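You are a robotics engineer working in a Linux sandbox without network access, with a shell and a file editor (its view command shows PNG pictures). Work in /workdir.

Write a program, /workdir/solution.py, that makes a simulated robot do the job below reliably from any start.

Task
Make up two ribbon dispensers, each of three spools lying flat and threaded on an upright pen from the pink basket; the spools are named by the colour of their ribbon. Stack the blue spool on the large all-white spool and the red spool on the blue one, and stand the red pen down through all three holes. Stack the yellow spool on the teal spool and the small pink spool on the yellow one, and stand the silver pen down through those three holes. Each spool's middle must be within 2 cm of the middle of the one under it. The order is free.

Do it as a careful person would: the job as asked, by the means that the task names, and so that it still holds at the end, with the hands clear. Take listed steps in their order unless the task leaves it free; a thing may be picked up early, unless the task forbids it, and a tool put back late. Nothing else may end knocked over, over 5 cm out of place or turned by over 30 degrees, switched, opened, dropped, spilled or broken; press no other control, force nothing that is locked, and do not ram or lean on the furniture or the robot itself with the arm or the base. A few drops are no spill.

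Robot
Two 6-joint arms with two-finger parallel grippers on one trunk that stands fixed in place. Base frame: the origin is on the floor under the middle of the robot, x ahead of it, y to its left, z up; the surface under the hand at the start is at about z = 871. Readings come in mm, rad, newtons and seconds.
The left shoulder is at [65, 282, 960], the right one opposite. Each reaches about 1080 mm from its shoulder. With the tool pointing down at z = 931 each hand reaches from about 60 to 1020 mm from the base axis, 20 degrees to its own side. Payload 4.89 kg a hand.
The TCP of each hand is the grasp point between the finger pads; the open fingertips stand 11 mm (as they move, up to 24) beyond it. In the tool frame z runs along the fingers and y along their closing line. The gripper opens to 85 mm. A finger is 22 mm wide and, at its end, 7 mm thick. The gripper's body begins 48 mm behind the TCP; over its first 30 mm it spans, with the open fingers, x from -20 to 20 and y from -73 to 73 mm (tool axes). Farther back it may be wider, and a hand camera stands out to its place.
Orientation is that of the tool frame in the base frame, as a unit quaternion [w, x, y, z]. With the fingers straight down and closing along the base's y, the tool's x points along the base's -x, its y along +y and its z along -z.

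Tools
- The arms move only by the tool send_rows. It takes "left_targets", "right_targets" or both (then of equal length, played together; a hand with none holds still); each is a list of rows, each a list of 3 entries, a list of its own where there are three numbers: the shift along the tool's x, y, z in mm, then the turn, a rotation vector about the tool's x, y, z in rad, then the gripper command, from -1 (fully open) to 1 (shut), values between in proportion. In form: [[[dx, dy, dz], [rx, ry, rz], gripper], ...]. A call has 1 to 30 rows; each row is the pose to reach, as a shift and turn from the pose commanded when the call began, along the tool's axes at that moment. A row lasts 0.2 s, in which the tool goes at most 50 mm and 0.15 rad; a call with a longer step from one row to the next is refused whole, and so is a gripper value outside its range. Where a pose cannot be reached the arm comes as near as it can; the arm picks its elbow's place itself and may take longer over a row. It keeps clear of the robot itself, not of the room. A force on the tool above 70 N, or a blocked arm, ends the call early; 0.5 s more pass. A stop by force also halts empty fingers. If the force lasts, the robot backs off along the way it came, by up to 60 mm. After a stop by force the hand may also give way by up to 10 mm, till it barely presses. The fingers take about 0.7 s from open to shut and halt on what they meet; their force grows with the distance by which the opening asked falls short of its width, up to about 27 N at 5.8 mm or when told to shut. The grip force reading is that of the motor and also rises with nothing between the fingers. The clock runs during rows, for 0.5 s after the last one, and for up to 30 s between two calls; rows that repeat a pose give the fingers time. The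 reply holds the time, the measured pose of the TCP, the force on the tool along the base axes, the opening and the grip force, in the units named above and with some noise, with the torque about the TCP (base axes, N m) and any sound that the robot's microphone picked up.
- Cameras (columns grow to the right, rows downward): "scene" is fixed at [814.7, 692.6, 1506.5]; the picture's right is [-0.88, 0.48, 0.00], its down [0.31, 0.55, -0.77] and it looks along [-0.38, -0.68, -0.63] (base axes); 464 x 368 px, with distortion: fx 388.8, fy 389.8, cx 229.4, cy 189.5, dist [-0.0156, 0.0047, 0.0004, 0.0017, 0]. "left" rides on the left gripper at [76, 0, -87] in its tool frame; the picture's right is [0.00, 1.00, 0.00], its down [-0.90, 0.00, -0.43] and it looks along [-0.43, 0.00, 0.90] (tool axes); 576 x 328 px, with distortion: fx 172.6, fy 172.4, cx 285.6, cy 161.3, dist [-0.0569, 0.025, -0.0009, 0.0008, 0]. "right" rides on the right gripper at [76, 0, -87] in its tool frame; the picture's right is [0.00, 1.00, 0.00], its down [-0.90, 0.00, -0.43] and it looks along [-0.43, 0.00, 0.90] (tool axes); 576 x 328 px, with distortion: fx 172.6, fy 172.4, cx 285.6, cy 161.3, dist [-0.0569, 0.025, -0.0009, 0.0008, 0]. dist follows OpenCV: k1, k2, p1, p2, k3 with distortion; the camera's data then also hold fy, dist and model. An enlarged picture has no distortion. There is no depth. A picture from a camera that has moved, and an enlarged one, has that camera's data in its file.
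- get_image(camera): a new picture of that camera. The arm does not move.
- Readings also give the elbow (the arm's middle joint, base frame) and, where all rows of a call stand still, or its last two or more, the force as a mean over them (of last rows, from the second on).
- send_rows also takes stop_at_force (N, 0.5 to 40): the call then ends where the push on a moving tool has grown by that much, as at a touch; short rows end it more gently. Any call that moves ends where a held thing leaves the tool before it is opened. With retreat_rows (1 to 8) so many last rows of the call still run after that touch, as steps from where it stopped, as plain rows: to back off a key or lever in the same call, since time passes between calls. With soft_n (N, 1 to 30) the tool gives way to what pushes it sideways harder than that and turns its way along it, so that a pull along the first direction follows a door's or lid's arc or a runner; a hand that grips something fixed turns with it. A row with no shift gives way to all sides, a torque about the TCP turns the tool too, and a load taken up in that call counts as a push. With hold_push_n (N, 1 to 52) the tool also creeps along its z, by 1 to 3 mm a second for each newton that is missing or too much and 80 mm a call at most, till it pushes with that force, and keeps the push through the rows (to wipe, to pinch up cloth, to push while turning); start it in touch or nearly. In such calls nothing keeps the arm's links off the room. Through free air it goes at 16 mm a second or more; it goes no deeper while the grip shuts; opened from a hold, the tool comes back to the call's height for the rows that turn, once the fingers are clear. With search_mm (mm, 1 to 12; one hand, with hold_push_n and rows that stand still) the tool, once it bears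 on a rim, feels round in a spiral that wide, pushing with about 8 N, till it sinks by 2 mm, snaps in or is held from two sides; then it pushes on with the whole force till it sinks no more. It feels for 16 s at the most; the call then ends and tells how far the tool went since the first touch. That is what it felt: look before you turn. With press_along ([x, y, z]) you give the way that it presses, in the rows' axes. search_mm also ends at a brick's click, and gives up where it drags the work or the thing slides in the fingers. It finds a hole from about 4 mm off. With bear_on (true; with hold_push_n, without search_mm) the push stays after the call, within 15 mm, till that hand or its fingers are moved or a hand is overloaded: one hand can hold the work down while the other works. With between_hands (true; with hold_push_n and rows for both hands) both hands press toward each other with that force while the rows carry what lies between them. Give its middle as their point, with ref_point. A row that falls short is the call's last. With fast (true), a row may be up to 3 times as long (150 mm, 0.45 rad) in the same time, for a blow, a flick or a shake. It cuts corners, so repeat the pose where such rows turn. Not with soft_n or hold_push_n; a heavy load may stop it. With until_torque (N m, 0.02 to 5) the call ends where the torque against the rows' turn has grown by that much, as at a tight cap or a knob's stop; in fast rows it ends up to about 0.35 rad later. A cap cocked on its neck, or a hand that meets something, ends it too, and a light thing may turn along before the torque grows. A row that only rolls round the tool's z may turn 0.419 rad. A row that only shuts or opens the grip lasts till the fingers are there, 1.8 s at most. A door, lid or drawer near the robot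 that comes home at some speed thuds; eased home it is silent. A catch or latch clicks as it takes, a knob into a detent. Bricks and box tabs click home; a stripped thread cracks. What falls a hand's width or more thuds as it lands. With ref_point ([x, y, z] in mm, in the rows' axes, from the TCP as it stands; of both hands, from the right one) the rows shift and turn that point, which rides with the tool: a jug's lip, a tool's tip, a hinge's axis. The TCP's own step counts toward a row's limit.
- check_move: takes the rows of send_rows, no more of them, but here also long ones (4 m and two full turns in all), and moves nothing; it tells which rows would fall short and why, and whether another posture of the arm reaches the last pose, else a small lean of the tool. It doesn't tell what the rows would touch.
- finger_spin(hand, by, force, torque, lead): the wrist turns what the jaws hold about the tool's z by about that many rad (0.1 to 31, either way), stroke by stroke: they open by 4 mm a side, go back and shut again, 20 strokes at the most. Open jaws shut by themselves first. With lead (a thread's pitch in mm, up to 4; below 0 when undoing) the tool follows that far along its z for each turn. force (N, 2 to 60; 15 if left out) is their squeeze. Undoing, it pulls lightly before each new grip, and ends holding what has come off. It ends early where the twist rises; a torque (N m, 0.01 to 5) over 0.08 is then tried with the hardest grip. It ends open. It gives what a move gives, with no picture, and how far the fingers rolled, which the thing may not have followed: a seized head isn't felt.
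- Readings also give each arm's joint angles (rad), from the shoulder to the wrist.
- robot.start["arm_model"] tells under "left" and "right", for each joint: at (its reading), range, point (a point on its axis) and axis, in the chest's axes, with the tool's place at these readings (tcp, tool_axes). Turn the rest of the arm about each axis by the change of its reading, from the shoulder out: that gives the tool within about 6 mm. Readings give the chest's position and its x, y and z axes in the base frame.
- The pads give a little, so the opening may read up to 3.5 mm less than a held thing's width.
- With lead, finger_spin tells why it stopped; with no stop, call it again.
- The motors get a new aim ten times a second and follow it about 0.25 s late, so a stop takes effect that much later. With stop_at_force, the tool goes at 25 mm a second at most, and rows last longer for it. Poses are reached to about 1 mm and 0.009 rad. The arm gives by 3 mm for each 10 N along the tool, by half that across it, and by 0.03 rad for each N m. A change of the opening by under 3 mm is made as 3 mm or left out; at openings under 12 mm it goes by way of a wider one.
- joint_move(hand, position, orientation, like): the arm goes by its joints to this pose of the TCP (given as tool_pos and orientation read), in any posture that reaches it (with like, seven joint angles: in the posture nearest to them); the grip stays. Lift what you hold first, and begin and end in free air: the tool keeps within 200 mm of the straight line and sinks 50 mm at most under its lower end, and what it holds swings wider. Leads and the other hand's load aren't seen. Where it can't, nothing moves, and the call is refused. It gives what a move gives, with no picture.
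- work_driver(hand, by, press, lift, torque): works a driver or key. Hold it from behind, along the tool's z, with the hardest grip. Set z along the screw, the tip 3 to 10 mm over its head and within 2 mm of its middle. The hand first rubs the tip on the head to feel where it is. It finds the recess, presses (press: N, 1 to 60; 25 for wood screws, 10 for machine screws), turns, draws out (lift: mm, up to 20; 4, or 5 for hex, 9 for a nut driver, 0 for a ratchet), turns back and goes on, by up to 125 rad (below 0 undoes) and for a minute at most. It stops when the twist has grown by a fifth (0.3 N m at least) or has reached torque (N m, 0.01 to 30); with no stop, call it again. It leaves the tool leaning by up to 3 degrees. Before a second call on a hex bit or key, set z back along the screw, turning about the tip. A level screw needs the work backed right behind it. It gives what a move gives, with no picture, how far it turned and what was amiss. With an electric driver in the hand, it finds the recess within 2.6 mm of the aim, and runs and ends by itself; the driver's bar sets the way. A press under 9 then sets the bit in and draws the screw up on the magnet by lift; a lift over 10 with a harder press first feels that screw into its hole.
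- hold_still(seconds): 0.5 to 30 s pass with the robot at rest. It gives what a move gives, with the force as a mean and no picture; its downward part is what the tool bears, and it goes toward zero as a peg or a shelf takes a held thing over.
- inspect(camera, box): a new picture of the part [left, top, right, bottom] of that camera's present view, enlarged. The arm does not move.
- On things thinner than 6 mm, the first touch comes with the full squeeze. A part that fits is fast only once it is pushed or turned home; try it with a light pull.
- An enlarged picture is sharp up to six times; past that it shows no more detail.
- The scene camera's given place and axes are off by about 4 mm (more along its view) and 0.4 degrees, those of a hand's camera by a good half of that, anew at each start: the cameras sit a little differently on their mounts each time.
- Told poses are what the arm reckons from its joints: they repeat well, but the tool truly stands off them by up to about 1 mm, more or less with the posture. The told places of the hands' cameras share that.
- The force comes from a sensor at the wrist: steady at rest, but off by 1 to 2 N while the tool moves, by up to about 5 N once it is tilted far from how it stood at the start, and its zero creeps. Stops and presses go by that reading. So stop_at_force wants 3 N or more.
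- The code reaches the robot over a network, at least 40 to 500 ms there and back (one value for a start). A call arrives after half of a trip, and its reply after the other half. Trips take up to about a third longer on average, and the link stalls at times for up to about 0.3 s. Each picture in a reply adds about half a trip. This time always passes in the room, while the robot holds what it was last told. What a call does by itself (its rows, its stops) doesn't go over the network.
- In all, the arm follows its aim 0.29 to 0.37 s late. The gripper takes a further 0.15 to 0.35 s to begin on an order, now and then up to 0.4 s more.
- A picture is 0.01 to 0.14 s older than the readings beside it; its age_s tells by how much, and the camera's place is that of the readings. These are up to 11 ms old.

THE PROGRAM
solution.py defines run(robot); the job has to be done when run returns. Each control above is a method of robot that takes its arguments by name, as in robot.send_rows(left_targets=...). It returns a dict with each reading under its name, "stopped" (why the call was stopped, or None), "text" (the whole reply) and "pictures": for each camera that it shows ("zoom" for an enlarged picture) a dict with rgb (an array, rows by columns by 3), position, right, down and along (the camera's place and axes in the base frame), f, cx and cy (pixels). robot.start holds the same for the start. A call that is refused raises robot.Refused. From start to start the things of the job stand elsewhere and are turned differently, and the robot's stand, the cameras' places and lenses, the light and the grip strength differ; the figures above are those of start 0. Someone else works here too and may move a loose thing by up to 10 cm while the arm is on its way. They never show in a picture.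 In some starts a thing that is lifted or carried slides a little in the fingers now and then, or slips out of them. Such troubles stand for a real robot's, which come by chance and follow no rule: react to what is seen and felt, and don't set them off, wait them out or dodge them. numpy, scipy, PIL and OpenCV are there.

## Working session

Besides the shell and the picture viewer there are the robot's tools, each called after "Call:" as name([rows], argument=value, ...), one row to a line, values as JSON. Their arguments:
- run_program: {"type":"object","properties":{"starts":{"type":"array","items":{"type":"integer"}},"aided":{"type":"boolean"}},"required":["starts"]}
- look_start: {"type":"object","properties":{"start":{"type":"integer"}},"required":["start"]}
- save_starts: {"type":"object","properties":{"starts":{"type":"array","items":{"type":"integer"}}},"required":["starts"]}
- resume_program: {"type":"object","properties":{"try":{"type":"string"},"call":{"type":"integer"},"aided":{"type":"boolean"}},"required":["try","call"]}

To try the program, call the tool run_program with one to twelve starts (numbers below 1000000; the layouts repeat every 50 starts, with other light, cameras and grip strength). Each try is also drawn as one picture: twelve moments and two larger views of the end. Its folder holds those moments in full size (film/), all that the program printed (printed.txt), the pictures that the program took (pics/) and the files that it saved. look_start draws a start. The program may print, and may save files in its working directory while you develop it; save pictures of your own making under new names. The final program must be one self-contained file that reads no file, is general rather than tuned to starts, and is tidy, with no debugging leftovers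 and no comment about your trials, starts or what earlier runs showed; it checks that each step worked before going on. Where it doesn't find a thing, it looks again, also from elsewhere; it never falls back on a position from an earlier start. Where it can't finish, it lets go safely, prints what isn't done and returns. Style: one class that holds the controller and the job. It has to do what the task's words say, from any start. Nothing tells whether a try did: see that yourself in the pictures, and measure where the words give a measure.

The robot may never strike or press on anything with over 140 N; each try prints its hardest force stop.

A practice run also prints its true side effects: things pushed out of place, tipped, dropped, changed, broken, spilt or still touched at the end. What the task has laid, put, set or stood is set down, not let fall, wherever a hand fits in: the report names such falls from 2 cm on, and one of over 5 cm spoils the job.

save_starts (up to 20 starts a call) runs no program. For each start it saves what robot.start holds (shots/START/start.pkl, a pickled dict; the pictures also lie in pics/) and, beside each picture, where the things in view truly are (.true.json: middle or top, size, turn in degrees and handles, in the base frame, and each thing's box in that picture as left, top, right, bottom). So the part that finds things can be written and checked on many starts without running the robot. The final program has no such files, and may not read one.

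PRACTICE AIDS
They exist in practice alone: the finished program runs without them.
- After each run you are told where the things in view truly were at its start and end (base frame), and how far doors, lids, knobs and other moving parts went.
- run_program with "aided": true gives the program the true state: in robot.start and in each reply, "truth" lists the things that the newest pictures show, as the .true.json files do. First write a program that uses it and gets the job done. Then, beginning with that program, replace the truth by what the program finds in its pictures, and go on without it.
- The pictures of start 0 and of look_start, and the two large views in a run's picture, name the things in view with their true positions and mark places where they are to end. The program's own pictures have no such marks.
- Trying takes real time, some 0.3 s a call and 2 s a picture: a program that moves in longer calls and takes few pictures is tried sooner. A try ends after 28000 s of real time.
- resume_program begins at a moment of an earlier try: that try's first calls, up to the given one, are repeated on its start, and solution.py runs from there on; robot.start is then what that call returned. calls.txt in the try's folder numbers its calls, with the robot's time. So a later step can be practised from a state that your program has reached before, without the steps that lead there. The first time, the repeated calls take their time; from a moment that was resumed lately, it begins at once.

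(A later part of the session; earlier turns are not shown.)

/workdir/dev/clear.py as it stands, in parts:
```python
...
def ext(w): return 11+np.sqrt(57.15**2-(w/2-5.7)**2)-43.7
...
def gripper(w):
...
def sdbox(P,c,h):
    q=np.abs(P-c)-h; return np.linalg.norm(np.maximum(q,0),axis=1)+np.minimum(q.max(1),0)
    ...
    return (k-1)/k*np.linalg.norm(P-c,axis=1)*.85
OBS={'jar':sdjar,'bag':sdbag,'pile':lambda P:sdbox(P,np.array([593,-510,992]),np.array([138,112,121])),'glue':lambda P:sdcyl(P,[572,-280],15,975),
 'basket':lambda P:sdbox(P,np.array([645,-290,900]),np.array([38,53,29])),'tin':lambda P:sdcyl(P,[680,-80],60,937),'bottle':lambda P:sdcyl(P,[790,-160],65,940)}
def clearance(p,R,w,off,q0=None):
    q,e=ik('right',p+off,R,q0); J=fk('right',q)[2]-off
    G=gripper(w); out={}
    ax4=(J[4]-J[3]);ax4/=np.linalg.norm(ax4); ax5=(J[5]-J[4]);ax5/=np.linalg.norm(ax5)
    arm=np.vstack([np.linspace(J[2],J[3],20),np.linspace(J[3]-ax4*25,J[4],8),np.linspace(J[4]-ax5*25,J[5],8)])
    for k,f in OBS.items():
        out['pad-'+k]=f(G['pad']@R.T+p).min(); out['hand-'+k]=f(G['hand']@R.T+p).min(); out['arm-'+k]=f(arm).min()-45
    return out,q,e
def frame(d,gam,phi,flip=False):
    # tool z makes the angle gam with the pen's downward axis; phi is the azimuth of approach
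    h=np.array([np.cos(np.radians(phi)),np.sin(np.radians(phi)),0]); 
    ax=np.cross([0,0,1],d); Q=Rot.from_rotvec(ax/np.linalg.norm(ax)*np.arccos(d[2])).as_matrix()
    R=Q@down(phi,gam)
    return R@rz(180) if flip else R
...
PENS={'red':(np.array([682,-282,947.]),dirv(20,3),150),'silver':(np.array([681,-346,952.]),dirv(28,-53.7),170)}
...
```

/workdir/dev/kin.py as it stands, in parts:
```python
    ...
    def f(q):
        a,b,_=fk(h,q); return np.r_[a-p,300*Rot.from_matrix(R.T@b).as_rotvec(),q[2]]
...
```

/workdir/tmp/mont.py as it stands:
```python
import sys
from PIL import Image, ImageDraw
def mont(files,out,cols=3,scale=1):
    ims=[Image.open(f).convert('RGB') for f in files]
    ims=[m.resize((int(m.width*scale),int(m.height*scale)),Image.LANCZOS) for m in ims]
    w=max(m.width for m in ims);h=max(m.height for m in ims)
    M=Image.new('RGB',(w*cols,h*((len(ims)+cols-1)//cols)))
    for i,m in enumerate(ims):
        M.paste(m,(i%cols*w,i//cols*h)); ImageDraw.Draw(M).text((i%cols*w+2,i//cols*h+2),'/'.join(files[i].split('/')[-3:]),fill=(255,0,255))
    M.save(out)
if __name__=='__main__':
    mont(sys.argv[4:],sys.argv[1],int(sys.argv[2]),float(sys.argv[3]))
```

```bash
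cd /workdir; cat > dev/clear2.py <<'E'
from clear import *
import sys
name=sys.argv[1]
c,d,L=PENS[name]
G=gripper(16)
rows=[]
for gam in (0,10,20,30,40,50,60,70,80,90,100):
  for phi in range(-180,180,10):
    for flip in (0,1):
      for s in ((15,30,50) if name=='silver' else (12,20,30)):
        R=frame(d,gam,phi,flip); depth=10 if name=='silver' else 5
        top=c+d*L/2
        if name=='red':
            n=np.array([.94,.05,-.34]); 
            p=top-d*s-R[:,2]*ext(9)
            zz=R[:,2]-d*(R[:,2]@d)
            if gam>0:
                zz/=np.linalg.norm(zz); p=top-d*s+zz*depth-R@[(-11 if gam<90 else 11)*(-1 if flip else 1),0,ext(9)]
        else: p=top-d*s-R[:,2]*(ext(9)-depth)
        if R[2,2]>0.05: continue
        P=G['pad'][::3]@R.T+p;H=G['hand'][::2]@R.T+p
        pm=min(f(P).min() for f in OBS.values())
        if pm<-1.5: continue
        hm=min(f(H).min() for f in OBS.values())
        if hm<3: continue
        res=[clearance(p,R,16,np.array(o)) for o in ([0,-50,0],[100,50,0],[0,50,0])]
        m={k:min(r[0][k] for r in res) for k in res[0][0]}
        am=min(v for k,v in m.items() if k.startswith('arm'))
        if am>0: print(name,'gam',gam,'phi',phi,'flip',flip,'s',s,'pad %.0f hand %.0f arm %.0f'%(pm,hm,am),'tool z',R[:,2],'err',round(max(r[2] for r in res)),flush=True)
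E
cd dev; (timeout 500 python3 clear2.py silver > ../tmp/s.txt &  timeout 500 python3 clear2.py red > ../tmp/r.txt; wait); grep "flip 0" ../tmp/s.txt | head -120; grep -c . ../tmp/s.txt ../tmp/r.txt;  grep "flip 0" ../tmp/r.txt | head -70
```

```text
silver gam 100 phi -50 flip 0 s 15 pad 7 hand 8 arm 3 tool z [ 0.61 -0.73 -0.31] err 0
silver gam 100 phi -50 flip 0 s 30 pad 13 hand 5 arm 9 tool z [ 0.61 -0.73 -0.31] err 0
../tmp/s.txt:5
../tmp/r.txt:34
red gam 20 phi -20 flip 0 s 12 pad -1 hand 4 arm 29 tool z [-0.02 -0.13 -0.99] err 0
red gam 20 phi -20 flip 0 s 20 pad -1 hand 6 arm 22 tool z [-0.02 -0.13 -0.99] err 0
red gam 20 phi -20 flip 0 s 30 pad -1 hand 10 arm 14 tool z [-0.02 -0.13 -0.99] err 0
red gam 20 phi -10 flip 0 s 12 pad 1 hand 6 arm 23 tool z [-0.   -0.08 -1.  ] err 0
red gam 20 phi -10 flip 0 s 20 pad 1 hand 8 arm 16 tool z [-0.   -0.08 -1.  ] err 0
red gam 20 phi -10 flip 0 s 30 pad 1 hand 12 arm 8 tool z [-0.   -0.08 -1.  ] err 0
red gam 20 phi 0 flip 0 s 12 pad 1 hand 6 arm 18 tool z [ 0.   -0.02 -1.  ] err 0
red gam 20 phi 0 flip 0 s 20 pad 1 hand 9 arm 11 tool z [ 0.   -0.02 -1.  ] err 0
red gam 20 phi 0 flip 0 s 30 pad 1 hand 12 arm 3 tool z [ 0.   -0.02 -1.  ] err 0
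red gam 20 phi 10 flip 0 s 12 pad -0 hand 4 arm 14 tool z [-0.    0.04 -1.  ] err 0
red gam 20 phi 10 flip 0 s 20 pad -0 hand 7 arm 7 tool z [-0.    0.04 -1.  ] err 0
red gam 20 phi 20 flip 0 s 20 pad -1 hand 3 arm 4 tool z [-0.02  0.1  -0.99] err 0
red gam 30 phi -20 flip 0 s 12 pad -1 hand 11 arm 13 tool z [ 0.15 -0.19 -0.97] err 0
red gam 30 phi -20 flip 0 s 20 pad -1 hand 14 arm 6 tool z [ 0.15 -0.19 -0.97] err 0
red gam 30 phi -10 flip 0 s 12 pad 1 hand 13 arm 5 tool z [ 0.17 -0.1  -0.98] err 0
red gam 100 phi -20 flip 0 s 12 pad -1 hand 4 arm 8 tool z [ 0.93 -0.34 -0.15] err 0
```

```bash
cd /workdir; cat > tmp/g4.py <<'E'
import pickle,numpy as np,cv2
V=[r['pictures']['zoom'] for t,c,s,r in pickle.load(open('runs/006_start0/out.pkl','rb'))][:3]+[r['pictures']['zoom'] for t,c,s,r in pickle.load(open('runs/005_start0/out.pkl','rb'))][6:9]
def warp(p,P):
    A=np.array([p['right'],p['down'],p['along']]);q=(P-p['position'])@A.T
    u=(p['cx']+p['f']*q[...,0]/q[...,2]).astype('f4'); v=(p['cy']+p['f']*q[...,1]/q[...,2]).astype('f4')
    return cv2.remap(p['rgb'].astype('f4').mean(2),u,v,cv2.INTER_LINEAR,borderValue=np.nan)
for z in range(885,1110,12):
    res=[]
    for y in np.arange(-440,-350,1.):
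        a,b=np.meshgrid(np.arange(560,690,.5),np.arange(z-6,z+6,.5))
        W=[warp(p,np.stack([a,y+0*a,b],-1)) for p in V]; W=[w-np.nanmean(w,1,keepdims=True) for w in W if np.isfinite(w).mean()>.5]
        s=[np.nansum(W[i]*W[j])/np.sqrt(np.nansum(W[i]**2)*np.nansum(W[j]**2)) for i in range(len(W)) for j in range(i)]
        res.append((np.mean(s) if s else 0,y,len(W)))
    print(z,np.round(max(res),2))
E
python3 tmp/g4.py 2>/dev/null; cat tmp/s.txt;  grep "flip 1" tmp/r.txt | head -70
```

```text
885 [ 3.00e-01 -4.23e+02  4.00e+00]
897 [ 2.20e-01 -3.67e+02  4.00e+00]
909 [   0.5 -356.     4. ]
921 [   0.4 -397.     4. ]
933 [   0.73 -374.      4.  ]
945 [   0.68 -372.      4.  ]
957 [   0.56 -376.      6.  ]
969 [   0.68 -399.      6.  ]
981 [   0.8 -399.     6. ]
993 [   0.48 -401.      6.  ]
1005 [ 3.90e-01 -4.02e+02  6.00e+00]
1017 [   0.71 -414.      6.  ]
1029 [   0.8 -413.     5. ]
1041 [   0.65 -404.      4.  ]
1053 [ 3.40e-01 -4.03e+02  3.00e+00]
1065 [   0.7 -427.     3. ]
1077 [   0.78 -427.      3.  ]
1089 [   0.81 -432.      2.  ]
1101 [   0.72 -414.      2.  ]
silver gam 100 phi -50 flip 0 s 15 pad 7 hand 8 arm 3 tool z [ 0.61 -0.73 -0.31] err 0
silver gam 100 phi -50 flip 0 s 30 pad 13 hand 5 arm 9 tool z [ 0.61 -0.73 -0.31] err 0
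silver gam 100 phi -50 flip 1 s 15 pad 8 hand 8 arm 3 tool z [ 0.61 -0.73 -0.31] err 0
silver gam 100 phi -50 flip 1 s 30 pad 13 hand 5 arm 9 tool z [ 0.61 -0.73 -0.31] err 0
silver gam 100 phi -50 flip 1 s 50 pad 13 hand 4 arm 10 tool z [ 0.61 -0.73 -0.31] err 0
red gam 20 phi -20 flip 1 s 12 pad -1 hand 4 arm 29 tool z [-0.02 -0.13 -0.99] err 0
red gam 20 phi -20 flip 1 s 20 pad -1 hand 6 arm 22 tool z [-0.02 -0.13 -0.99] err 0
red gam 20 phi -10 flip 1 s 12 pad 0 hand 6 arm 23 tool z [-0.   -0.08 -1.  ] err 0
red gam 20 phi -10 flip 1 s 20 pad 1 hand 8 arm 16 tool z [-0.   -0.08 -1.  ] err 0
red gam 20 phi -10 flip 1 s 30 pad 0 hand 12 arm 8 tool z [-0.   -0.08 -1.  ] err 0
red gam 20 phi 0 flip 1 s 12 pad 1 hand 6 arm 18 tool z [ 0.   -0.02 -1.  ] err 0
red gam 20 phi 0 flip 1 s 20 pad 2 hand 9 arm 11 tool z [ 0.   -0.02 -1.  ] err 0
red gam 20 phi 0 flip 1 s 30 pad 2 hand 12 arm 3 tool z [ 0.   -0.02 -1.  ] err 0
red gam 20 phi 10 flip 1 s 12 pad -1 hand 4 arm 14 tool z [-0.    0.04 -1.  ] err 0
red gam 20 phi 10 flip 1 s 20 pad -1 hand 7 arm 7 tool z [-0.    0.04 -1.  ] err 0
red gam 30 phi -20 flip 1 s 12 pad -1 hand 11 arm 13 tool z [ 0.15 -0.19 -0.97] err 0
red gam 30 phi -20 flip 1 s 20 pad -1 hand 14 arm 6 tool z [ 0.15 -0.19 -0.97] err 0
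red gam 30 phi -10 flip 1 s 12 pad 0 hand 13 arm 5 tool z [ 0.17 -0.1  -0.98] err 0
red gam 100 phi -20 flip 1 s 12 pad -1 hand 11 arm 12 tool z [ 0.93 -0.34 -0.15] err 0
red gam 100 phi -20 flip 1 s 20 pad -1 hand 6 arm 14 tool z [ 0.93 -0.34 -0.15] err 0
red gam 100 phi -20 flip 1 s 30 pad -1 hand 5 arm 16 tool z [ 0.93 -0.34 -0.15] err 0
red gam 100 phi -10 flip 1 s 12 pad 1 hand 8 arm 0 tool z [ 0.97 -0.17 -0.17] err 0
red gam 100 phi 10 flip 1 s 12 pad -0 hand 9 arm 1 tool z [ 0.97  0.17 -0.17] err 0
```

```bash
cd /workdir/dev; python3 - <<'E'
s=open('clear.py').read()
s=s.replace("'pile':lambda P:sdbox(P,np.array([593,-510,992]),np.array([138,112,121]))","'pile':sdpile")
s=s.replace("OBS={","""def sdpile(P):
    return np.min([sdbox(P,np.array([(455+x1)/2,(y-620)/2,(z0+z1)/2]),np.array([(x1-455)/2,(y+620)/2,(z1-z0)/2])) for z0,z1,y,x1 in ((871,965,-372,735),(965,1010,-399,735),(1010,1036,-412,715),(1036,1055,-403,733),(1055,1095,-425,722),(1095,1113,-412,720))],0)
OBS={""")
open('clear.py','w').write(s)
E
cat > clear3.py <<'E'
from clear import *
import sys
c,d,L=PENS['silver'];top=c+d*L/2
G=gripper(18)
flip=int(sys.argv[1])
for gam in (10,20,30,40,50,60,70,80,90):
  for phi in range(-180,180,10):
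        R=frame(d,gam,phi,flip)
        if R[2,2]>0.05: continue
        g=np.radians(gam)
        # pen top 14 mm inside the pad, entering through the middle of the fingertip
        p=top-d*(12 if gam<50 else 14)-R[:,2]*(ext(9)-(0 if gam<50 else 8))
        P=G['pad'][::3]@R.T+p;H=G['hand'][::2]@R.T+p
        pm=min((f(P).min(),k) for k,f in OBS.items())
        if pm[0]<2: continue
        hm=min((f(H).min(),k) for k,f in OBS.items())
        if hm[0]<2: continue
        res=[clearance(p,R,18,np.array(o)) for o in ([0,-50,0],[100,50,0],[0,50,0],[100,-50,0])]
        m={k:min(r[0][k] for r in res) for k in res[0][0]}
        am=min(v for k,v in m.items() if k.startswith('arm'))
        if am>0: print('gam',gam,'phi',phi,'flip',flip,'pad %.0f %s hand %.0f %s arm %.0f'%(*pm,*hm,am),'tool z',R[:,2],'y',R[:,1],'err',round(max(r[2] for r in res)),flush=True)
E
(timeout 500 python3 clear3.py 0 > ../tmp/s0.txt &  timeout 500 python3 clear3.py 1 > ../tmp/s1.txt; wait); cat ../tmp/s0.txt; wc -l ../tmp/s1.txt
```

```text
gam 20 phi -100 flip 0 pad 14 pile hand 7 pile arm 5 tool z [-0.34  0.04 -0.94] y [ 0.93 -0.11 -0.34] err 0
gam 20 phi -90 flip 0 pad 15 pile hand 8 jar arm 18 tool z [-0.28  0.04 -0.96] y [ 0.96  0.06 -0.28] err 0
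gam 20 phi -80 flip 0 pad 14 pile hand 2 pile arm 23 tool z [-0.22  0.05 -0.97] y [ 0.95  0.22 -0.21] err 0
gam 30 phi -70 flip 0 pad 14 pile hand 3 jar arm 23 tool z [-0.1  -0.1  -0.99] y [ 0.92  0.37 -0.13] err 0
gam 40 phi -60 flip 0 pad 13 pile hand 6 jar arm 9 tool z [ 0.06 -0.21 -0.98] y [ 0.86  0.51 -0.05] err 0
5 ../tmp/s1.txt
```

```bash
cd /workdir; cat > dev/aided.py <<'E'
import numpy as np, pickle, time
from scipy.spatial.transform import Rotation as Rot
np.set_printoptions(precision=2,suppress=True,linewidth=200)
def rv(v): return Rot.from_rotvec(v).as_matrix()
def rz(a): return Rot.from_euler('z',a,degrees=True).as_matrix()
def ry(a): return Rot.from_euler('y',a,degrees=True).as_matrix()
def rx(a): return Rot.from_euler('x',a,degrees=True).as_matrix()
def down(yaw=0,tilt=0): return rz(yaw)@ry(-tilt)@np.diag([-1,1,-1.])
def ext(w): return 11.3+np.sqrt(57.15**2-(w/2-5.7)**2)-43.7
def unit(v): return np.array(v)/np.linalg.norm(v)
def dirv(t,a): t,a=np.radians([t,a]); return np.array([np.sin(t)*np.cos(a),np.sin(t)*np.sin(a),np.cos(t)])
def swing(a,b):
    c=np.cross(a,b); n=np.linalg.norm(c)
    return np.eye(3) if n<1e-9 else rv(c/n*np.arctan2(n,a@b))
Z=np.array([0,0,1.])
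SP={'pink':(48,24),'yellow':(62,20),'teal':(72,45),'white':(76,50),'red':(84,14),'blue':(84,20)}
L,R_='left','right'
class B:
    def __init__(s,robot):
        s.robot=robot; s.r=robot.start; s.g={'left':-1,'right':-1}; s.out=[]; s.aim={h:s.pose(h) for h in s.g}; s.sp={}; s.pens={}
    def pose(s,h):
        q=s.r[h+'_orientation']
        return np.array(s.r[h+'_tool_pos'],float),Rot.from_quat([q[1],q[2],q[3],q[0]]).as_matrix()
    def go(s,h,*st,pace=40,**k):
        p0,R0=s.aim[h]; path=[]
        for p,R in st:
            p=p0 if p is None else np.array(p,float); R=R0 if R is None else R
            w=Rot.from_matrix(R0.T@R).as_rotvec(); n=int(max(np.linalg.norm(p-p0)/pace,np.linalg.norm(w)/min(.14,pace/200)))+1
            path+=[(p0+(p-p0)*(i+1)/n,R0@rv(w*(i+1)/n)) for i in range(n)]; p0,R0=p,R
        if not k: path+=[path[-1]]*2
        while path:
            part,path=path[:30],path[30:]; p0,R0=s.aim[h]
            rows=[[list(R0.T@(p-p0)),list(Rot.from_matrix(R0.T@R).as_rotvec()),s.g[h]] for p,R in part]
            s.r=r=s.robot.send_rows(**{h+'_targets':rows},**k)
            p,R=s.pose(h); e=p-part[-1][0]; ew=Rot.from_matrix(R@part[-1][1].T).as_rotvec()*1000
            extra=[l for l in r['text'].split('\n') if not l.startswith(('left','right','chest','time_s','stopped'))]
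            print(f"{r['time_s']:.1f}",h,p,'e',e,ew.round(),'F',r[h+'_ft_force'],'w',r[h+'_grip_width'],r[h+'_gripper_force'],(r['stopped'] or '')[:150],extra or '')
            if r['stopped'] or np.linalg.norm(e)>4:
                s.aim[h]=(p,R); return r['stopped'] or 'short'
            s.aim[h]=part[-1]
    def up(s,h,dz,**k): return s.go(h,(s.aim[h][0]+[0,0,dz],None),**k)
    def grip(s,h,w):
        s.g[h]=float(np.clip(1-2*w/85,-1,1))
        s.r=r=s.robot.send_rows(**{h+'_targets':[[[0,0,0],[0,0,0],s.g[h]]]})
        print(f"{r['time_s']:.1f}",h,'grip',w,'->',r[h+'_grip_width'],r[h+'_gripper_force'],'F',r[h+'_ft_force'],r['stopped'] or '')
        return r[h+'_grip_width']
    def pic(s,c,tag=''):
        r=s.robot.get_image(camera=c); s.out.append((tag,c,dict(s.r),r)); s.note(r); return r
    def note(s,r):
        for t in r.get('truth') or []:
            key=None
            if t['name']=='ribbon spool': key=[n for n,v in SP.items() if v==(t['size'][0],t['size'][2])][0]; D=s.sp
            if t['name']=='pen': key='red pen' if t['size'][2]==150 else 'silver pen'; D=s.pens
            if key:
                c=np.array(t['centre'])
                if key in D and np.linalg.norm(D[key]-c)>2.5: print('   CHANGED',key,D[key],'->',c,'tilt',t['tilt'])
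                D[key]=c
    def zoom(s,c,P,half,tag=''):
        k=s.robot.start['pictures'][c]
        if c=='scene': o=k['position']; A=np.array([k['right'],k['down'],k['along']])
        else: p,R=s.pose(c); o=p+R@[75.7,0,-86.7]; A=np.array([[0,1,0],[-.902,0,-.432],[-.432,0,.902]])@R.T
        q=A@(np.array(P)-o); u=k['cx']+k['f']*q[0]/q[2]; v=k['cy']+k['f']*q[1]/q[2]; r=half*k['f']/q[2]
        H,W=k['rgb'].shape[:2]
        box=[int(np.clip(u-r,0,W-20)),int(np.clip(v-r,0,H-20)),int(np.clip(u+r,20,W)),int(np.clip(v+r,20,H))]
        r=s.robot.inspect(camera=c,box=box); s.out.append((tag,c,dict(s.r),r)); s.note(r); return r
    def yaw_for(s,name,at,tipz):
        best=[]
        for yaw in range(-90,91,10):
            w=min(85,SP[name][0]+16); h=w/2; pts=[]
            for sg in(1,-1):
                for x in(-11,11): pts+=[(x,sg*(h+12),0),(x*1.5,sg*(h+37),40),(x*1.7,sg*75,70)]
            pts+=[(x,y,93) for x in(-53,70,100) for y in(-15,15)]
            P=np.array(pts,float); P[:,2]*=-1; P=P@down(yaw).T+[at[0],at[1],tipz]; cl=25
            for n,c in list(s.sp.items())+[('ring',np.array([669,101,877])+s.off)]:
                D,H=SP.get(n,(54,16))
                if np.linalg.norm(c[:2]-at[:2])<15: continue
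                cl=min(cl,np.maximum(np.linalg.norm(P[:,:2]-c[:2],axis=1)-D/2,P[:,2]-c[2]-H/2).min())
            best.append((cl-abs(yaw)*.01,yaw))
        print('yaw',max(best)); return max(best)[1]
    def stack(s,name,on):
        D,H=SP[name]
        for attempt in range(4):
            c=s.sp[name]; yaw=s.yaw_for(name,c,873); R=down(yaw); w=min(85,D+16)
            s.g[L]=1-2*w/85
            s.go(L,([*s.aim[L][0][:2],1010],None),([*c[:2],1010],R),([*c[:2],c[2]+H/2+45],R)); s.pic(L,'pre')
            if np.linalg.norm(s.sp[name]-c)>2.5: continue
            foot=c[2]-H/2; z=foot+2.5+ext(D)
            if D>80:
                y=R[:,1]; A=np.array([0,42.6,ext(85)]); Rt=R@rx(8)
                tip=np.array([*c[:2],foot+H-10])+y*45.5
                s.go(L,(tip+Z*20-Rt@A,Rt))
                stop=s.go(L,(tip-Rt@A,Rt),(tip-y*5-Rt@A,Rt),(tip-y*6.5-R@A,R),(np.r_[(tip-y*6.5-R@A)[:2],z],R),stop_at_force=5,pace=5)
            else:
                s.go(L,([*c[:2],foot+H+5+ext(w)],R)); stop=s.go(L,([*c[:2],z],R),stop_at_force=5)
            if stop: s.up(L,60); s.pic(L); continue
            if s.grip(L,0)<D*.9: s.grip(L,w); s.up(L,60); s.pic(L); continue
            s.pic(L,'held'); rel=s.sp[name]-s.aim[L][0]
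            t=s.sp[on]; top=t[2]+SP[on][1]/2
            zc=max([top]+[v[2]+SP[n][1]/2 for n,v in s.sp.items()])+12+z-foot
            stop=s.go(L,([*s.aim[L][0][:2],zc],None),pace=25) or s.go(L,([*(t-rel)[:2],zc],None),pace=25)
            s.pic(L,'carried'); print('rel',rel,s.sp[name]-s.aim[L][0])
            if s.r['left_grip_width']<D*.9 or stop: print('LOST',name); s.pic('scene'); s.grip(L,w); s.go(L,([*s.aim[L][0][:2],1030],None)); s.pic(L,'lost'); continue
            rel=s.sp[name]-s.aim[L][0]; t=s.sp[on]
            s.go(L,([*(t-rel)[:2],zc],None),([*(t-rel)[:2],top+H/2-rel[2]+6],None),pace=20)
            s.up(L,-12,stop_at_force=4); s.grip(L,w); s.up(L,50,pace=15); s.pic(L,'placed')
            e=s.sp[name]-s.sp[on]; print('placed',name,e)
            if np.linalg.norm(e[:2])<4: return True
    def relean(s,name):
        off=s.off
        if name=='red pen': c,d,Ln,cell=np.array([682,-282,947.])+off,dirv(20,3),150,np.array([664,-290,902.])+off
        else: c,d,Ln,cell=np.array([681,-346,952.])+off,dirv(28,-53.7),170,np.array([663,-323,902.])+off
        top=c+d*Ln/2; foot=c-d*Ln/2
        if name=='red pen':
            R=swing(Z,d)@down(-8,22); n=unit(R[:,2]-d*(R[:,2]@d)); p=top-d*17+n*5-R@[-11,0,ext(9)]
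        else:
            R=down(-90,20); p=top-d*16-R[:,2]*ext(9)+R[:,2]*3
        s.g[R_]=1-2*22/85
        s.go(R_,(p+[-40,40,90],R),(p-R[:,2]*40,R)); s.pic(R_,'pre pinch')
        s.go(R_,(p,R),stop_at_force=4); s.zoom(R_,top,50,'pinch'); s.zoom('scene',top,120)
        if name!='red pen':
            s.grip(R_,14); y=R[:,1]; d2=unit(d-y*(d@y)); foot2=foot+y*((cell-foot)@y); sh=foot2+d2*Ln-top
            s.go(R_,(p+y*(sh@y),R),pace=8); d=d2; foot=foot2; s.zoom(R_,top+sh,50,'forked')
        s.grip(R_,0); p,R=s.aim[R_]; piv=foot+d*28; d1=dirv(17,90); path=[]
        for f in (.33,.66,1):
            Q=swing(d,unit(d+(d1-d)*f)); path.append((piv+(cell+Z*2-piv)*f+Z*2*(f<1)+Q@(p-piv),Q@R))
        s.go(R_,*path,pace=10); s.grip(R_,25); p,R=s.aim[R_]; s.go(R_,(p-R[:,2]*50,R)); s.pic(R_,'released')
        s.go(R_,(np.array([480,-280,1200])+off,down(-20,10))); s.pic(R_,'releaned'); s.zoom('scene',top,120)
        return cell
    def pen(s,name,cell,on):
        Ln=150 if name=='red pen' else 170
        c=s.pens[name]; d=unit(c-cell); print('pen',c,d); gam=45
        R=swing(Z,d)@down(-50,gam); g=c+d*(Ln/2-24); p=g-R[:,2]*(ext(9)-13)
        s.g[L]=1-2*35/85
        s.go(L,([*s.aim[L][0][:2],1120],None),(p-R[:,2]*90+Z*30,R),(p-R[:,2]*50,R)); s.zoom(L,c,90,'pre')
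        s.go(L,(p,R),stop_at_force=5); s.grip(L,0); s.zoom(L,c,90,'held')
        Q=swing(d,Z); p=cell+Z*3+Q@(p-cell); R=Q@R
        stop=s.go(L,(p,R),(p+Z*100,R),pace=15)
        s.zoom(L,cell+Z*140,100,'lifted'); rel=s.pens[name]-s.aim[L][0]; print('rel',R.T@rel)
        t=s.sp[on]; yaw=np.degrees(np.arctan2(t[1]-420,t[0]-60)); R2=down(yaw,gam); rel=R2@R.T@rel
        top=t[2]+SP[on][1]/2; hov=np.array([*t[:2],top+12+Ln/2])-rel
        stop=stop or s.go(L,([hov[0]-20,hov[1]-110,hov[2]+5],R2),(hov,R2),pace=25)
        s.zoom(L,[*t[:2],top+40],80,'hover'); s.zoom('scene',[*t[:2],top+60],150)
        if stop or s.r['left_grip_width']<5: print('LOST',name); s.pic('scene'); s.grip(L,50); s.go(L,([560,330,1150],down(0))); s.pic(L); return
        print('rel',R2.T@(s.pens[name]-s.aim[L][0]))
        e=t-s.pens[name]; s.go(L,(hov+[e[0],e[1],0],R2))
        s.up(L,-(top+16-871),stop_at_force=4); s.zoom(L,[*t[:2],top+20],80,'in')
        s.grip(L,35); p,R=s.aim[L]; s.go(L,(p-R[:,2]*60,R),pace=15); s.up(L,70); s.pic(L,'done'); print('pen end',s.pens[name],t)
def run(robot):
    s=B(robot); s.note(robot.start)
    s.go(L,([620,220,1130],down(0))); s.pic(L); s.pic(R_)
    s.off=s.pens['red pen']-[682,-282,947]
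    for a,b in(('yellow','teal'),('blue','white'),('pink','yellow'),('red','blue')): s.stack(a,b)
    s.go(L,([*s.aim[L][0][:2],1120],None),([560,330,1150],down(0)))
    for name,on in(('silver pen','pink'),('red pen','red')):
        s.pen(name,s.relean(name),on)
    s.pic('scene'); s.pic(L)
    pickle.dump(s.out,open('out.pkl','wb'))
E
cp dev/aided.py solution.py
```

```text
(no output)
```

Call:
run_program(starts=[0], aided=true)

```text
start 0: the program ran to its end; ended at 195 s after 125 calls; force stops 0; side effects: none; picture: runs/007_start0/film.png
truly, at the start (base frame, mm): ribbon spool middle [760.0, 290.0, 881.0], turned -90.0 degrees; ribbon spool middle [653.0, 199.0, 896.0], turned -153.0 degrees; ribbon spool middle [511.0, 305.0, 878.0], turned -136.0 degrees; ribbon spool middle [659.0, 320.0, 881.0], turned 121.0 degrees; ribbon spool middle [757.0, 180.0, 894.0], turned 88.0 degrees; ribbon spool middle [502.0, 127.0, 883.0], turned 163.0 degrees; pen middle [681.0, -346.0, 952.0], turned -98.0 degrees; pen middle [682.0, -282.0, 947.0], turned -91.0 degrees; glue stick cap middle [572.0, -280.0, 967.0], turned -90.0 degrees; glue stick middle [572.0, -280.0, 915.0], turned -90.0 degrees; pattern packet middle [610.0, -492.0, 1111.0], turned -76.0 degrees; bag of foam balls middle [600.0, -513.0, 1162.0], turned -90.0 degrees; lipstick case middle [578.0, -193.0, 882.0], turned -96.0 degrees; button jar lid middle [788.0, -285.0, 1050.0], turned -90.0 degrees; magazine middle [591.0, -517.0, 1105.0], turned -88.0 degrees; magazine middle [591.0, -519.0, 1099.0], turned -94.0 degrees
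truly, at the end (base frame, mm): ribbon spool middle [653.0, 199.0, 931.0], turned -92.0 degrees; ribbon spool middle [653.0, 199.0, 896.0], turned -153.0 degrees; ribbon spool middle [653.0, 200.0, 948.0], turned -137.0 degrees; ribbon spool middle [757.0, 180.0, 926.0], turned 122.0 degrees; ribbon spool middle [757.0, 180.0, 894.0], turned 88.0 degrees; ribbon spool middle [757.0, 179.0, 948.0], turned 163.0 degrees; pen middle [757.0, 179.0, 956.0], turned -63.0 degrees; pen middle [653.0, 201.0, 946.0], turned -51.0 degrees; glue stick cap middle [572.0, -280.0, 967.0], turned -90.0 degrees; pattern packet middle [610.0, -493.0, 1111.0], turned -76.0 degrees; wired bead ring middle [669.0, 101.0, 877.0], turned -70.0 degrees; magazine middle [591.0, -518.0, 1105.0], turned -88.0 degrees; bag of foam balls middle [610.0, -526.0, 1162.0], turned -64.0 degrees; magazine middle [591.0, -520.0, 1099.0], turned -94.0 degrees; key middle [629.0, 52.0, 876.0], turned -50.0 degrees; magazine middle [591.0, -527.0, 1091.0], turned -94.0 degrees
 35 -> 35.2 0.0 F [1.0, 1.7, 0.2] 
145.1 left [ 707.   196.4 1066. ] e [ 0.19 -0.68 -0.56] [0. 0. 0.] F [1.7, 0.5, -0.5] w 35.2 0.1  
146.7 left [ 706.4  196.3 1137.1] e [-0.41 -0.78  0.54] [0. 0. 0.] F [0.7, 1.2, -0.7] w 35.2 0.0  
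pen end [757. 179. 956.] [757. 179. 948.]
149.5 right [ 694.2 -275.1 1064.8] e [0.72 0.67 0.88] [ 6. -2. -1.] F [-0.1, 0.1, -0.3] w 21.5 0.1  
152.4 right [ 695.1 -276.9 1027.8] e [0.33 1.67 3.76] [ 6. -2. -1.] F [-0.1, 0.1, 0.2] w 21.5 0.1 stopped in row 2 (right hand): the force on the tool changed by as much as was asked; the commanded pose now lies on the row's line, as far along as t 
154.4 right grip 0 -> 8.8 26.7 F [0.0, 0.3, 0.2] 
157.4 right [ 649.1 -250.7 1025.3] e [ 0.57 -0.66  0.2 ] [-3.  0.  6.] F [0.5, 0.9, -1.2] w 8.8 27.0  
158.7 right grip 25 -> 25.2 0.0 F [0.4, 1.1, -1.0] 
160.3 right [ 630.2 -236.1 1068.9] e [ 0.4  -0.89 -0.12] [-3.  0.  6.] F [0.4, 1.1, -1.0] w 25.2 0.0  
   CHANGED red pen [ 683. -281.  947.] -> [ 662. -270.  945.] tilt 24
162.9 right [ 479.6 -280.5 1199.6] e [-0.4 -0.5 -0.4] [-0. -2.  0.] F [0.4, 0.6, -0.7] w 25.2 0.2  
pen [ 662. -270.  945.] [-0.04  0.42  0.91]
167.1 left [ 630.  -200.8 1014.8] e [-0.29 -0.75 -0.68] [ 3.  1. -5.] F [-0.8, -0.2, -2.7] w 35.2 0.0  
170.2 left [ 653.8 -239.9  994.5] e [-0.43 -0.6  -1.32] [ 3.  1. -5.] F [0.2, 0.0, -2.5] w 35.2 0.1  
171.8 left grip 0 -> 8.8 26.3 F [0.2, -0.4, -2.6] 
175.8 left [ 658.3 -284.3 1111.2] e [-0.37 -0.66 -0.57] [-0. -3. -5.] F [0.1, -0.9, -2.1] w 8.8 26.6  
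   CHANGED red pen [ 662. -270.  945.] -> [ 665. -292. 1053.] tilt 0
rel [34.15 -0.52 48.96]
181.4 left [ 642.8  203.1 1100.4] e [-0.56 -1.03 -0.37] [0. 5. 0.] F [0.2, 1.2, -1.0] w 8.8 26.9  
   CHANGED red pen [ 665. -292. 1053.] -> [ 652.  199. 1043.] tilt 0
rel [33.86 -1.8  47.84]
183.2 left [ 644.   204.7 1100.4] e [-0.36 -0.43 -0.37] [0. 5. 0.] F [0.6, 1.3, -0.9] w 8.8 27.0  
188.2 left [ 643.5  204.6 1003.1] e [-0.86 -0.53  2.33] [-0. -1. -2.] F [0.8, 0.7, 0.2] w 8.8 27.3 stopped in row 3 (left hand): the force on the tool changed by as much as was asked; the commanded pose now lies on the row's line, as far along as th 
   CHANGED red pen [ 652.  199. 1043.] -> [653. 201. 946.] tilt 0
190.1 left grip 35 -> 35.5 0.0 F [0.2, 0.3, -0.4] 
192.3 left [ 604.2  219.2 1045.1] e [ 0.49 -0.24 -0.39] [0. 0. 0.] F [1.0, 0.8, -0.6] w 35.5 0.2  
193.8 left [ 604.   219.2 1115.7] e [ 0.29 -0.24  0.21] [0. 0. 0.] F [0.3, 1.2, -0.6] w 35.5 0.1  
pen end [653. 201. 946.] [653. 200. 948.]
```

```bash
cd /workdir; cut -c1-200 runs/007_start0/printed.txt; ls runs/007_start0/pics | grep png | tr '\n' ' '; python3 tmp/mont.py tmp/a.png 4 .8 $(ls runs/007_start0/pics/*.png | tail -30)
```

```text
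1.8 left [ 620.2  220.4 1129.6] e [ 0.2  0.4 -0.4] [0. 0. 2.] F [0.5, 0.1, 0.6] w 85.2 0.0  
yaw (24.5, -50)
6.1 left [659.2 320.2 936.3] e [0.2 0.2 0.3] [ 3. -4. -1.] F [0.4, 0.0, -0.2] w 78.5 0.1  
7.7 left [659.1 319.9 910.1] e [ 0.1  -0.1   0.05] [ 3. -4. -1.] F [0.2, 0.0, -0.2] w 78.5 0.1  
9.2 left [658.9 320.2 892.6] e [-0.1   0.2   0.26] [ 3. -4. -1.] F [0.8, 0.3, -0.1] w 78.5 0.1  
11.4 left grip 0 -> 61.2 27.2 F [0.7, 0.3, 0.4] 
13.3 left [659.  320.  954.5] e [0.   0.   0.16] [ 3. -4. -1.] F [0.2, 0.2, -0.5] w 61.2 26.6  
15.9 left [756.9 180.  954. ] e [-0.1   0.   -0.34] [ 3. -4. -1.] F [0.5, -1.0, -0.4] w 61.2 26.8  
   CHANGED yellow [659. 320. 881.] -> [757. 180. 942.] tilt 0
rel [  0.     0.   -11.34] [  0.     0.   -12.34]
17.7 left [757.1 180.2 945.1] e [0.1  0.2  0.26] [ 3. -4. -1.] F [0.5, 0.1, 0.3] w 61.2 26.7  
19.1 left [757.  180.4 938.5] e [0.   0.4  5.66] [ 3. -4. -1.] F [-0.3, -0.6, 1.0] w 61.2 26.6 stopped in row 1 (left hand): the force on the tool changed by as much as was asked; the commanded pose n
20.6 left grip 78 -> 78.0 0.2 F [0.5, -0.4, 0.3] 
22.6 left [757.  180.3 988.6] e [ 0.  -0.1  0.1] [0. 0. 0.] F [1.0, 0.5, 0.3] w 78.0 0.2  
   CHANGED yellow [757. 180. 942.] -> [757. 180. 926.] tilt 1
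placed yellow [ 0.  0. 32.]
yaw (24.5, 50)
27.2 left [759.7 289.5 935.7] e [-0.3 -0.5 -0.3] [-4.  5. -2.] F [0.2, -0.1, 0.2] w 85.2 0.0  
28.8 left [756.2 293.2 917.9] e [-0.05  0.06 -0.24] [-5.  6.  5.] F [0.2, 0.0, 0.5] w 85.2 0.1  
32.4 left [762.8 287.3 884.9] e [ 0.04 -0.39 -0.34] [2. 1. 1.] F [0.7, 0.1, -0.2] w 85.2 0.2  
34.4 left grip 0 -> 80.8 26.8 F [1.0, -0.1, 2.9] 
   CHANGED blue [760. 290. 881.] -> [763. 287. 881.] tilt 0
36.6 left [762.6 287.6 961.6] e [-0.16 -0.09 -0.64] [-3.  5.  1.] F [0.5, 1.0, -0.1] w 80.8 26.8  
38.9 left [652.7 199.5 962.2] e [-0.06 -0.19 -0.04] [-3.  5.  1.] F [0.1, 0.1, 0.4] w 80.8 27.5  
   CHANGED blue [763. 287. 881.] -> [653. 199. 958.] tilt 0
rel [ 0.24 -0.69 -4.24] [ 0.24 -0.69 -4.24]
41.0 left [653.  199.5 941.2] e [ 0.24 -0.19 -0.04] [-3.  5.  1.] F [0.4, 0.3, 0.7] w 80.8 26.5  
42.3 left [652.8 199.7 935.3] e [0.04 0.01 6.06] [0. 4. 1.] F [0.5, 0.2, 0.8] w 80.8 26.9 stopped in row 1 (left hand): the force on the tool changed by as much as was asked; the commanded pose now li
43.4 left grip 85 -> 85.2 0.0 F [0.6, 0.1, -0.2] 
45.4 left [652.8 199.8 985.2] e [ 0.   0.1 -0.1] [0. 0. 0.] F [0.3, -0.2, 0.1] w 85.2 0.2  
   CHANGED blue [653. 199. 958.] -> [653. 199. 931.] tilt 0
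placed blue [ 0.  0. 35.]
yaw (25.0, 0)
48.9 left [502.2 127.1 940.1] e [0.2 0.1 0.1] [-6. -4. -2.] F [0.1, -0.1, 0.6] w 64.5 0.0  
50.5 left [502.2 126.9 918.2] e [ 0.2  -0.1  -0.14] [-6. -4. -2.] F [0.5, 0.5, 1.5] w 64.5 0.1  
52.2 left [502.1 126.7 895.4] e [ 0.1  -0.3   0.16] [-6. -4. -2.] F [0.3, 0.3, 0.6] w 64.5 0.1  
54.3 left grip 0 -> 48.0 26.5 F [0.3, -0.1, 0.7] 
56.5 left [501.8 126.9 977.4] e [-0.2  -0.1   0.16] [-6. -4. -2.] F [0.7, 0.3, 0.0] w 48.0 26.6  
59.9 left [756.8 181.3 977.6] e [-0.2   0.3   0.36] [-6. -4. -2.] F [0.6, 0.0, 0.5] w 48.0 26.7  
   CHANGED pink [502. 126. 883.] -> [757. 181. 965.] tilt 0
rel [  0.    -1.   -12.24] [  0.     0.   -12.24]
61.7 left [757.2 180.2 966.5] e [0.2  0.2  0.26] [-6. -4. -2.] F [-0.2, -0.2, -0.1] w 48.0 26.6  
63.0 left [757.6 180.2 961. ] e [0.6  0.2  6.76] [-4. -6. -2.] F [0.3, -0.7, 1.3] w 48.0 26.2 stopped in row 1 (left hand): the force on the tool changed by as much as was asked; the commanded pose no
64.4 left grip 64 -> 64.0 0.0 F [0.8, -0.7, 0.1] 
66.3 left [ 757.5  180.  1010.9] e [-0.1 -0.2 -0.1] [ 0.  2. -0.] F [0.2, -0.3, 0.2] w 64.0 0.0  
   CHANGED pink [757. 181. 965.] -> [757. 179. 948.] tilt 1
placed pink [ 0. -1. 22.]
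yaw (25.0, 0)
70.0 left [509.9 304.7 931. ] e [-1.1 -0.3  1. ] [-2.  2. -4.] F [0.1, 0.3, 0.2] w 84.8 0.2  
71.5 left [509.8 309.8 913.4] e [-1.2  -0.09  1.26] [2. 6. 4.] F [0.2, 0.0, -0.3] w 84.8 0.1  
75.1 left [509.9 301.  886.8] e [-1.1  -0.4   1.56] [-2.  2.  4.] F [0.4, -0.2, 0.1] w 84.8 0.1  
77.1 left grip 0 -> 82.5 26.7 F [-0.2, -0.1, 2.6] 
   CHANGED red [511. 305. 878.] -> [511. 301. 878.] tilt 0
79.5 left [509.9 300.8 987.9] e [-1.1  -0.6   1.66] [2. 8. 4.] F [0.3, 0.0, -0.5] w 82.5 26.7  
82.1 left [653.3 198.8 986.8] e [ 0.3  -0.6   0.56] [2. 6. 4.] F [-0.1, 0.2, 0.4] w 82.5 26.4  
   CHANGED red [511. 301. 878.] -> [653. 198. 978.] tilt 0
rel [ 0.   -0.4  -7.24] [ 0.   -1.4  -8.24]
84.0 left [652.5 200.2 962.7] e [-0.5  -0.2   0.46] [2. 6. 4.] F [0.0, 0.3, -0.1] w 82.5 26.7  
85.3 left [652.9 199.9 957.2] e [-0.1  -0.5   6.96] [0. 6. 4.] F [-0.3, 1.1, 1.1] w 82.5 26.9 stopped in row 1 (left hand): the force on the tool changed by as much as was asked; the commanded pose no
86.9 left grip 85 -> 85.2 0.0 F [-0.4, 0.5, 0.1] 
88.9 left [ 652.4  200.1 1007. ] e [-0.5  0.2 -0.2] [ 2.  0. -0.] F [0.4, 0.6, -0.2] w 85.2 0.1  
   CHANGED red [653. 198. 978.] -> [653. 200. 948.] tilt 0
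placed red [ 0.  1. 17.]
92.0 left [ 559.5  329.7 1150.3] e [-0.5 -0.3  0.3] [ 4. -2. -4.] F [0.6, -0.2, 0.1] w 85.2 0.1  
96.0 right [ 700.6 -351.1 1070.7] e [ 0.42 -0.11 -0.24] [-1. -3. -1.] F [0.1, 0.9, -0.4] w 21.5 0.0  
98.5 right [ 700.5 -364.4 1033.8] e [0.32 0.27 0.45] [-1. -3. -1.] F [0.5, 1.3, -0.4] w 21.5 0.1  
100.4 right grip 14 -> 13.5 0.0 F [0.4, 1.0, -0.4] 
102.8 right [ 659.  -364.  1033.6] e [0.45 0.67 0.25] [-1. -3. -1.] F [0.4, 1.3, -0.6] w 13.5 0.0  
   CHANGED silver pen [ 681. -346.  952.] -> [ 660. -347.  955.] tilt 23
104.3 right grip 0 -> 7.5 26.7 F [0.5, 1.3, -0.3] 
108.5 right [ 658.7 -268.8 1029.7] e [0.15 0.27 0.2 ] [ 4. -1.  2.] F [1.3, 2.3, -1.0] w 7.5 26.4  
109.9 right grip 25 -> 24.5 0.0 F [1.5, 2.5, -1.0] 
111.5 right [ 658.1 -225.5 1054.8] e [-0.45  0.19  0.45] [ 5. -2.  3.] F [1.1, 2.6, -0.8] w 24.5 0.0  
   CHANGED silver pen [ 660. -347.  955.] -> [ 659. -304.  957.] tilt 19
115.1 right [ 479.9 -280.2 1200.6] e [-0.1 -0.2  0.6] [ 4. -3.  2.] F [0.3, 0.6, -0.3] w 24.5 0.1  
pen [ 659. -304.  957.] [-0.07  0.33  0.94]
120.2 left [ 622.5 -238.4 1042.2] e [-1.71  0.22 -0.67] [ 2.  1. -6.] F [-0.1, -0.2, -2.8] w 35.2 0.0  
123.2 left [ 647.4 -275.3 1018.9] e [-1.6   0.18 -1.01] [ 2.  1. -6.] F [-0.6, -0.1, -2.1] w 35.2 0.1  
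124.8 left grip 0 -> 8.5 27.1 F [-1.0, 0.0, -1.6] 
128.6 left [ 655.9 -317.2 1131.6] e [-1.77 -0.56 -1.03] [-2. -1. -4.] F [-0.7, -0.6, -2.0] w 8.5 27.1  
   CHANGED silver pen [ 657. -305.  957.] -> [ 662. -326. 1063.] tilt 0
rel [42.19 -2.69 56.27]
134.3 left [ 747.8  184.5 1126.3] e [-0.67 -0.3  -0.33] [-2. -1. -3.] F [0.5, 0.6, -0.2] w 8.5 26.8  
   CHANGED silver pen [ 662. -326. 1063.] -> [ 758.  181. 1058.] tilt 0
rel [41.28 -0.48 55.77]
136.1 left [ 746.9  182.7 1126.9] e [-0.57 -0.1   0.27] [-2. -1. -3.] F [0.5, 0.9, -0.4] w 8.5 27.0  
141.3 left [ 746.9  183.  1024.2] e [-0.57  0.2   2.57] [-2. -1. -3.] F [0.9, 1.6, 0.6] w 8.5 27.1 stopped in row 3 (left hand): the force on the tool changed by as much as was asked; the commanded po
   CHANGED silver pen [ 758.  181. 1058.] -> [757. 179. 956.] tilt 0
142.9 left grip 35 -> 35.2 0.0 F [1.0, 1.7, 0.2] 
145.1 left [ 707.   196.4 1066. ] e [ 0.19 -0.68 -0.56] [0. 0. 0.] F [1.7, 0.5, -0.5] w 35.2 0.1  
146.7 left [ 706.4  196.3 1137.1] e [-0.41 -0.78  0.54] [0. 0. 0.] F [0.7, 1.2, -0.7] w 35.2 0.0  
pen end [757. 179. 956.] [757. 179. 948.]
149.5 right [ 694.2 -275.1 1064.8] e [0.72 0.67 0.88] [ 6. -2. -1.] F [-0.1, 0.1, -0.3] w 21.5 0.1  
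152.4 right [ 695.1 -276.9 1027.8] e [0.33 1.67 3.76] [ 6. -2. -1.] F [-0.1, 0.1, 0.2] w 21.5 0.1 stopped in row 2 (right hand): the force on the tool changed by as much as was asked; the commanded po
154.4 right grip 0 -> 8.8 26.7 F [0.0, 0.3, 0.2] 
157.4 right [ 649.1 -250.7 1025.3] e [ 0.57 -0.66  0.2 ] [-3.  0.  6.] F [0.5, 0.9, -1.2] w 8.8 27.0  
158.7 right grip 25 -> 25.2 0.0 F [0.4, 1.1, -1.0] 
160.3 right [ 630.2 -236.1 1068.9] e [ 0.4  -0.89 -0.12] [-3.  0.  6.] F [0.4, 1.1, -1.0] w 25.2 0.0  
   CHANGED red pen [ 683. -281.  947.] -> [ 662. -270.  945.] tilt 24
162.9 right [ 479.6 -280.5 1199.6] e [-0.4 -0.5 -0.4] [-0. -2.  0.] F [0.4, 0.6, -0.7] w 25.2 0.2  
pen [ 662. -270.  945.] [-0.04  0.42  0.91]
167.1 left [ 630.  -200.8 1014.8] e [-0.29 -0.75 -0.68] [ 3.  1. -5.] F [-0.8, -0.2, -2.7] w 35.2 0.0  
170.2 left [ 653.8 -239.9  994.5] e [-0.43 -0.6  -1.32] [ 3.  1. -5.] F [0.2, 0.0, -2.5] w 35.2 0.1  
171.8 left grip 0 -> 8.8 26.3 F [0.2, -0.4, -2.6] 
175.8 left [ 658.3 -284.3 1111.2] e [-0.37 -0.66 -0.57] [-0. -3. -5.] F [0.1, -0.9, -2.1] w 8.8 26.6  
   CHANGED red pen [ 662. -270.  945.] -> [ 665. -292. 1053.] tilt 0
rel [34.15 -0.52 48.96]
181.4 left [ 642.8  203.1 1100.4] e [-0.56 -1.03 -0.37] [0. 5. 0.] F [0.2, 1.2, -1.0] w 8.8 26.9  
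   CHANGED red pen [ 665. -292. 1053.] -> [ 652.  199. 1043.] tilt 0
rel [33.86 -1.8  47.84]
183.2 left [ 644.   204.7 1100.4] e [-0.36 -0.43 -0.37] [0. 5. 0.] F [0.6, 1.3, -0.9] w 8.8 27.0  
188.2 left [ 643.5  204.6 1003.1] e [-0.86 -0.53  2.33] [-0. -1. -2.] F [0.8, 0.7, 0.2] w 8.8 27.3 stopped in row 3 (left hand): the force on the tool changed by as much as was asked; the commanded po
   CHANGED red pen [ 652.  199. 1043.] -> [653. 201. 946.] tilt 0
190.1 left grip 35 -> 35.5 0.0 F [0.2, 0.3, -0.4] 
192.3 left [ 604.2  219.2 1045.1] e [ 0.49 -0.24 -0.39] [0. 0. 0.] F [1.0, 0.8, -0.6] w 35.5 0.2  
193.8 left [ 604.   219.2 1115.7] e [ 0.29 -0.24  0.21] [0. 0. 0.] F [0.3, 1.2, -0.6] w 35.5 0.1  
pen end [653. 201. 946.] [653. 200. 948.]
000_left.png 000_right.png 000_scene.png 002_left.png 003_right.png 006_left.png 011_left.png 014_left.png 020_left.png 023_left.png 028_left.png 032_left.png 038_left.png 040_left.png 045_left.png 049_left.png 055_left.png 058_left.png 063_left.png 067_left.png 073_left.png 077_right.png 079_zoom.png 080_zoom.png 084_zoom.png 090_right.png 093_right.png 094_zoom.png 096_zoom.png 100_zoom.png 102_zoom.png 105_zoom.png 106_zoom.png 109_zoom.png 114_left.png 117_right.png 119_zoom.png 120_zoom.png 126_right.png 128_right.png 129_zoom.png 132_zoom.png 135_zoom.png 137_zoom.png 140_zoom.png 141_zoom.png 144_zoom.png 149_left.png 150_scene.png 151_left.png 
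```

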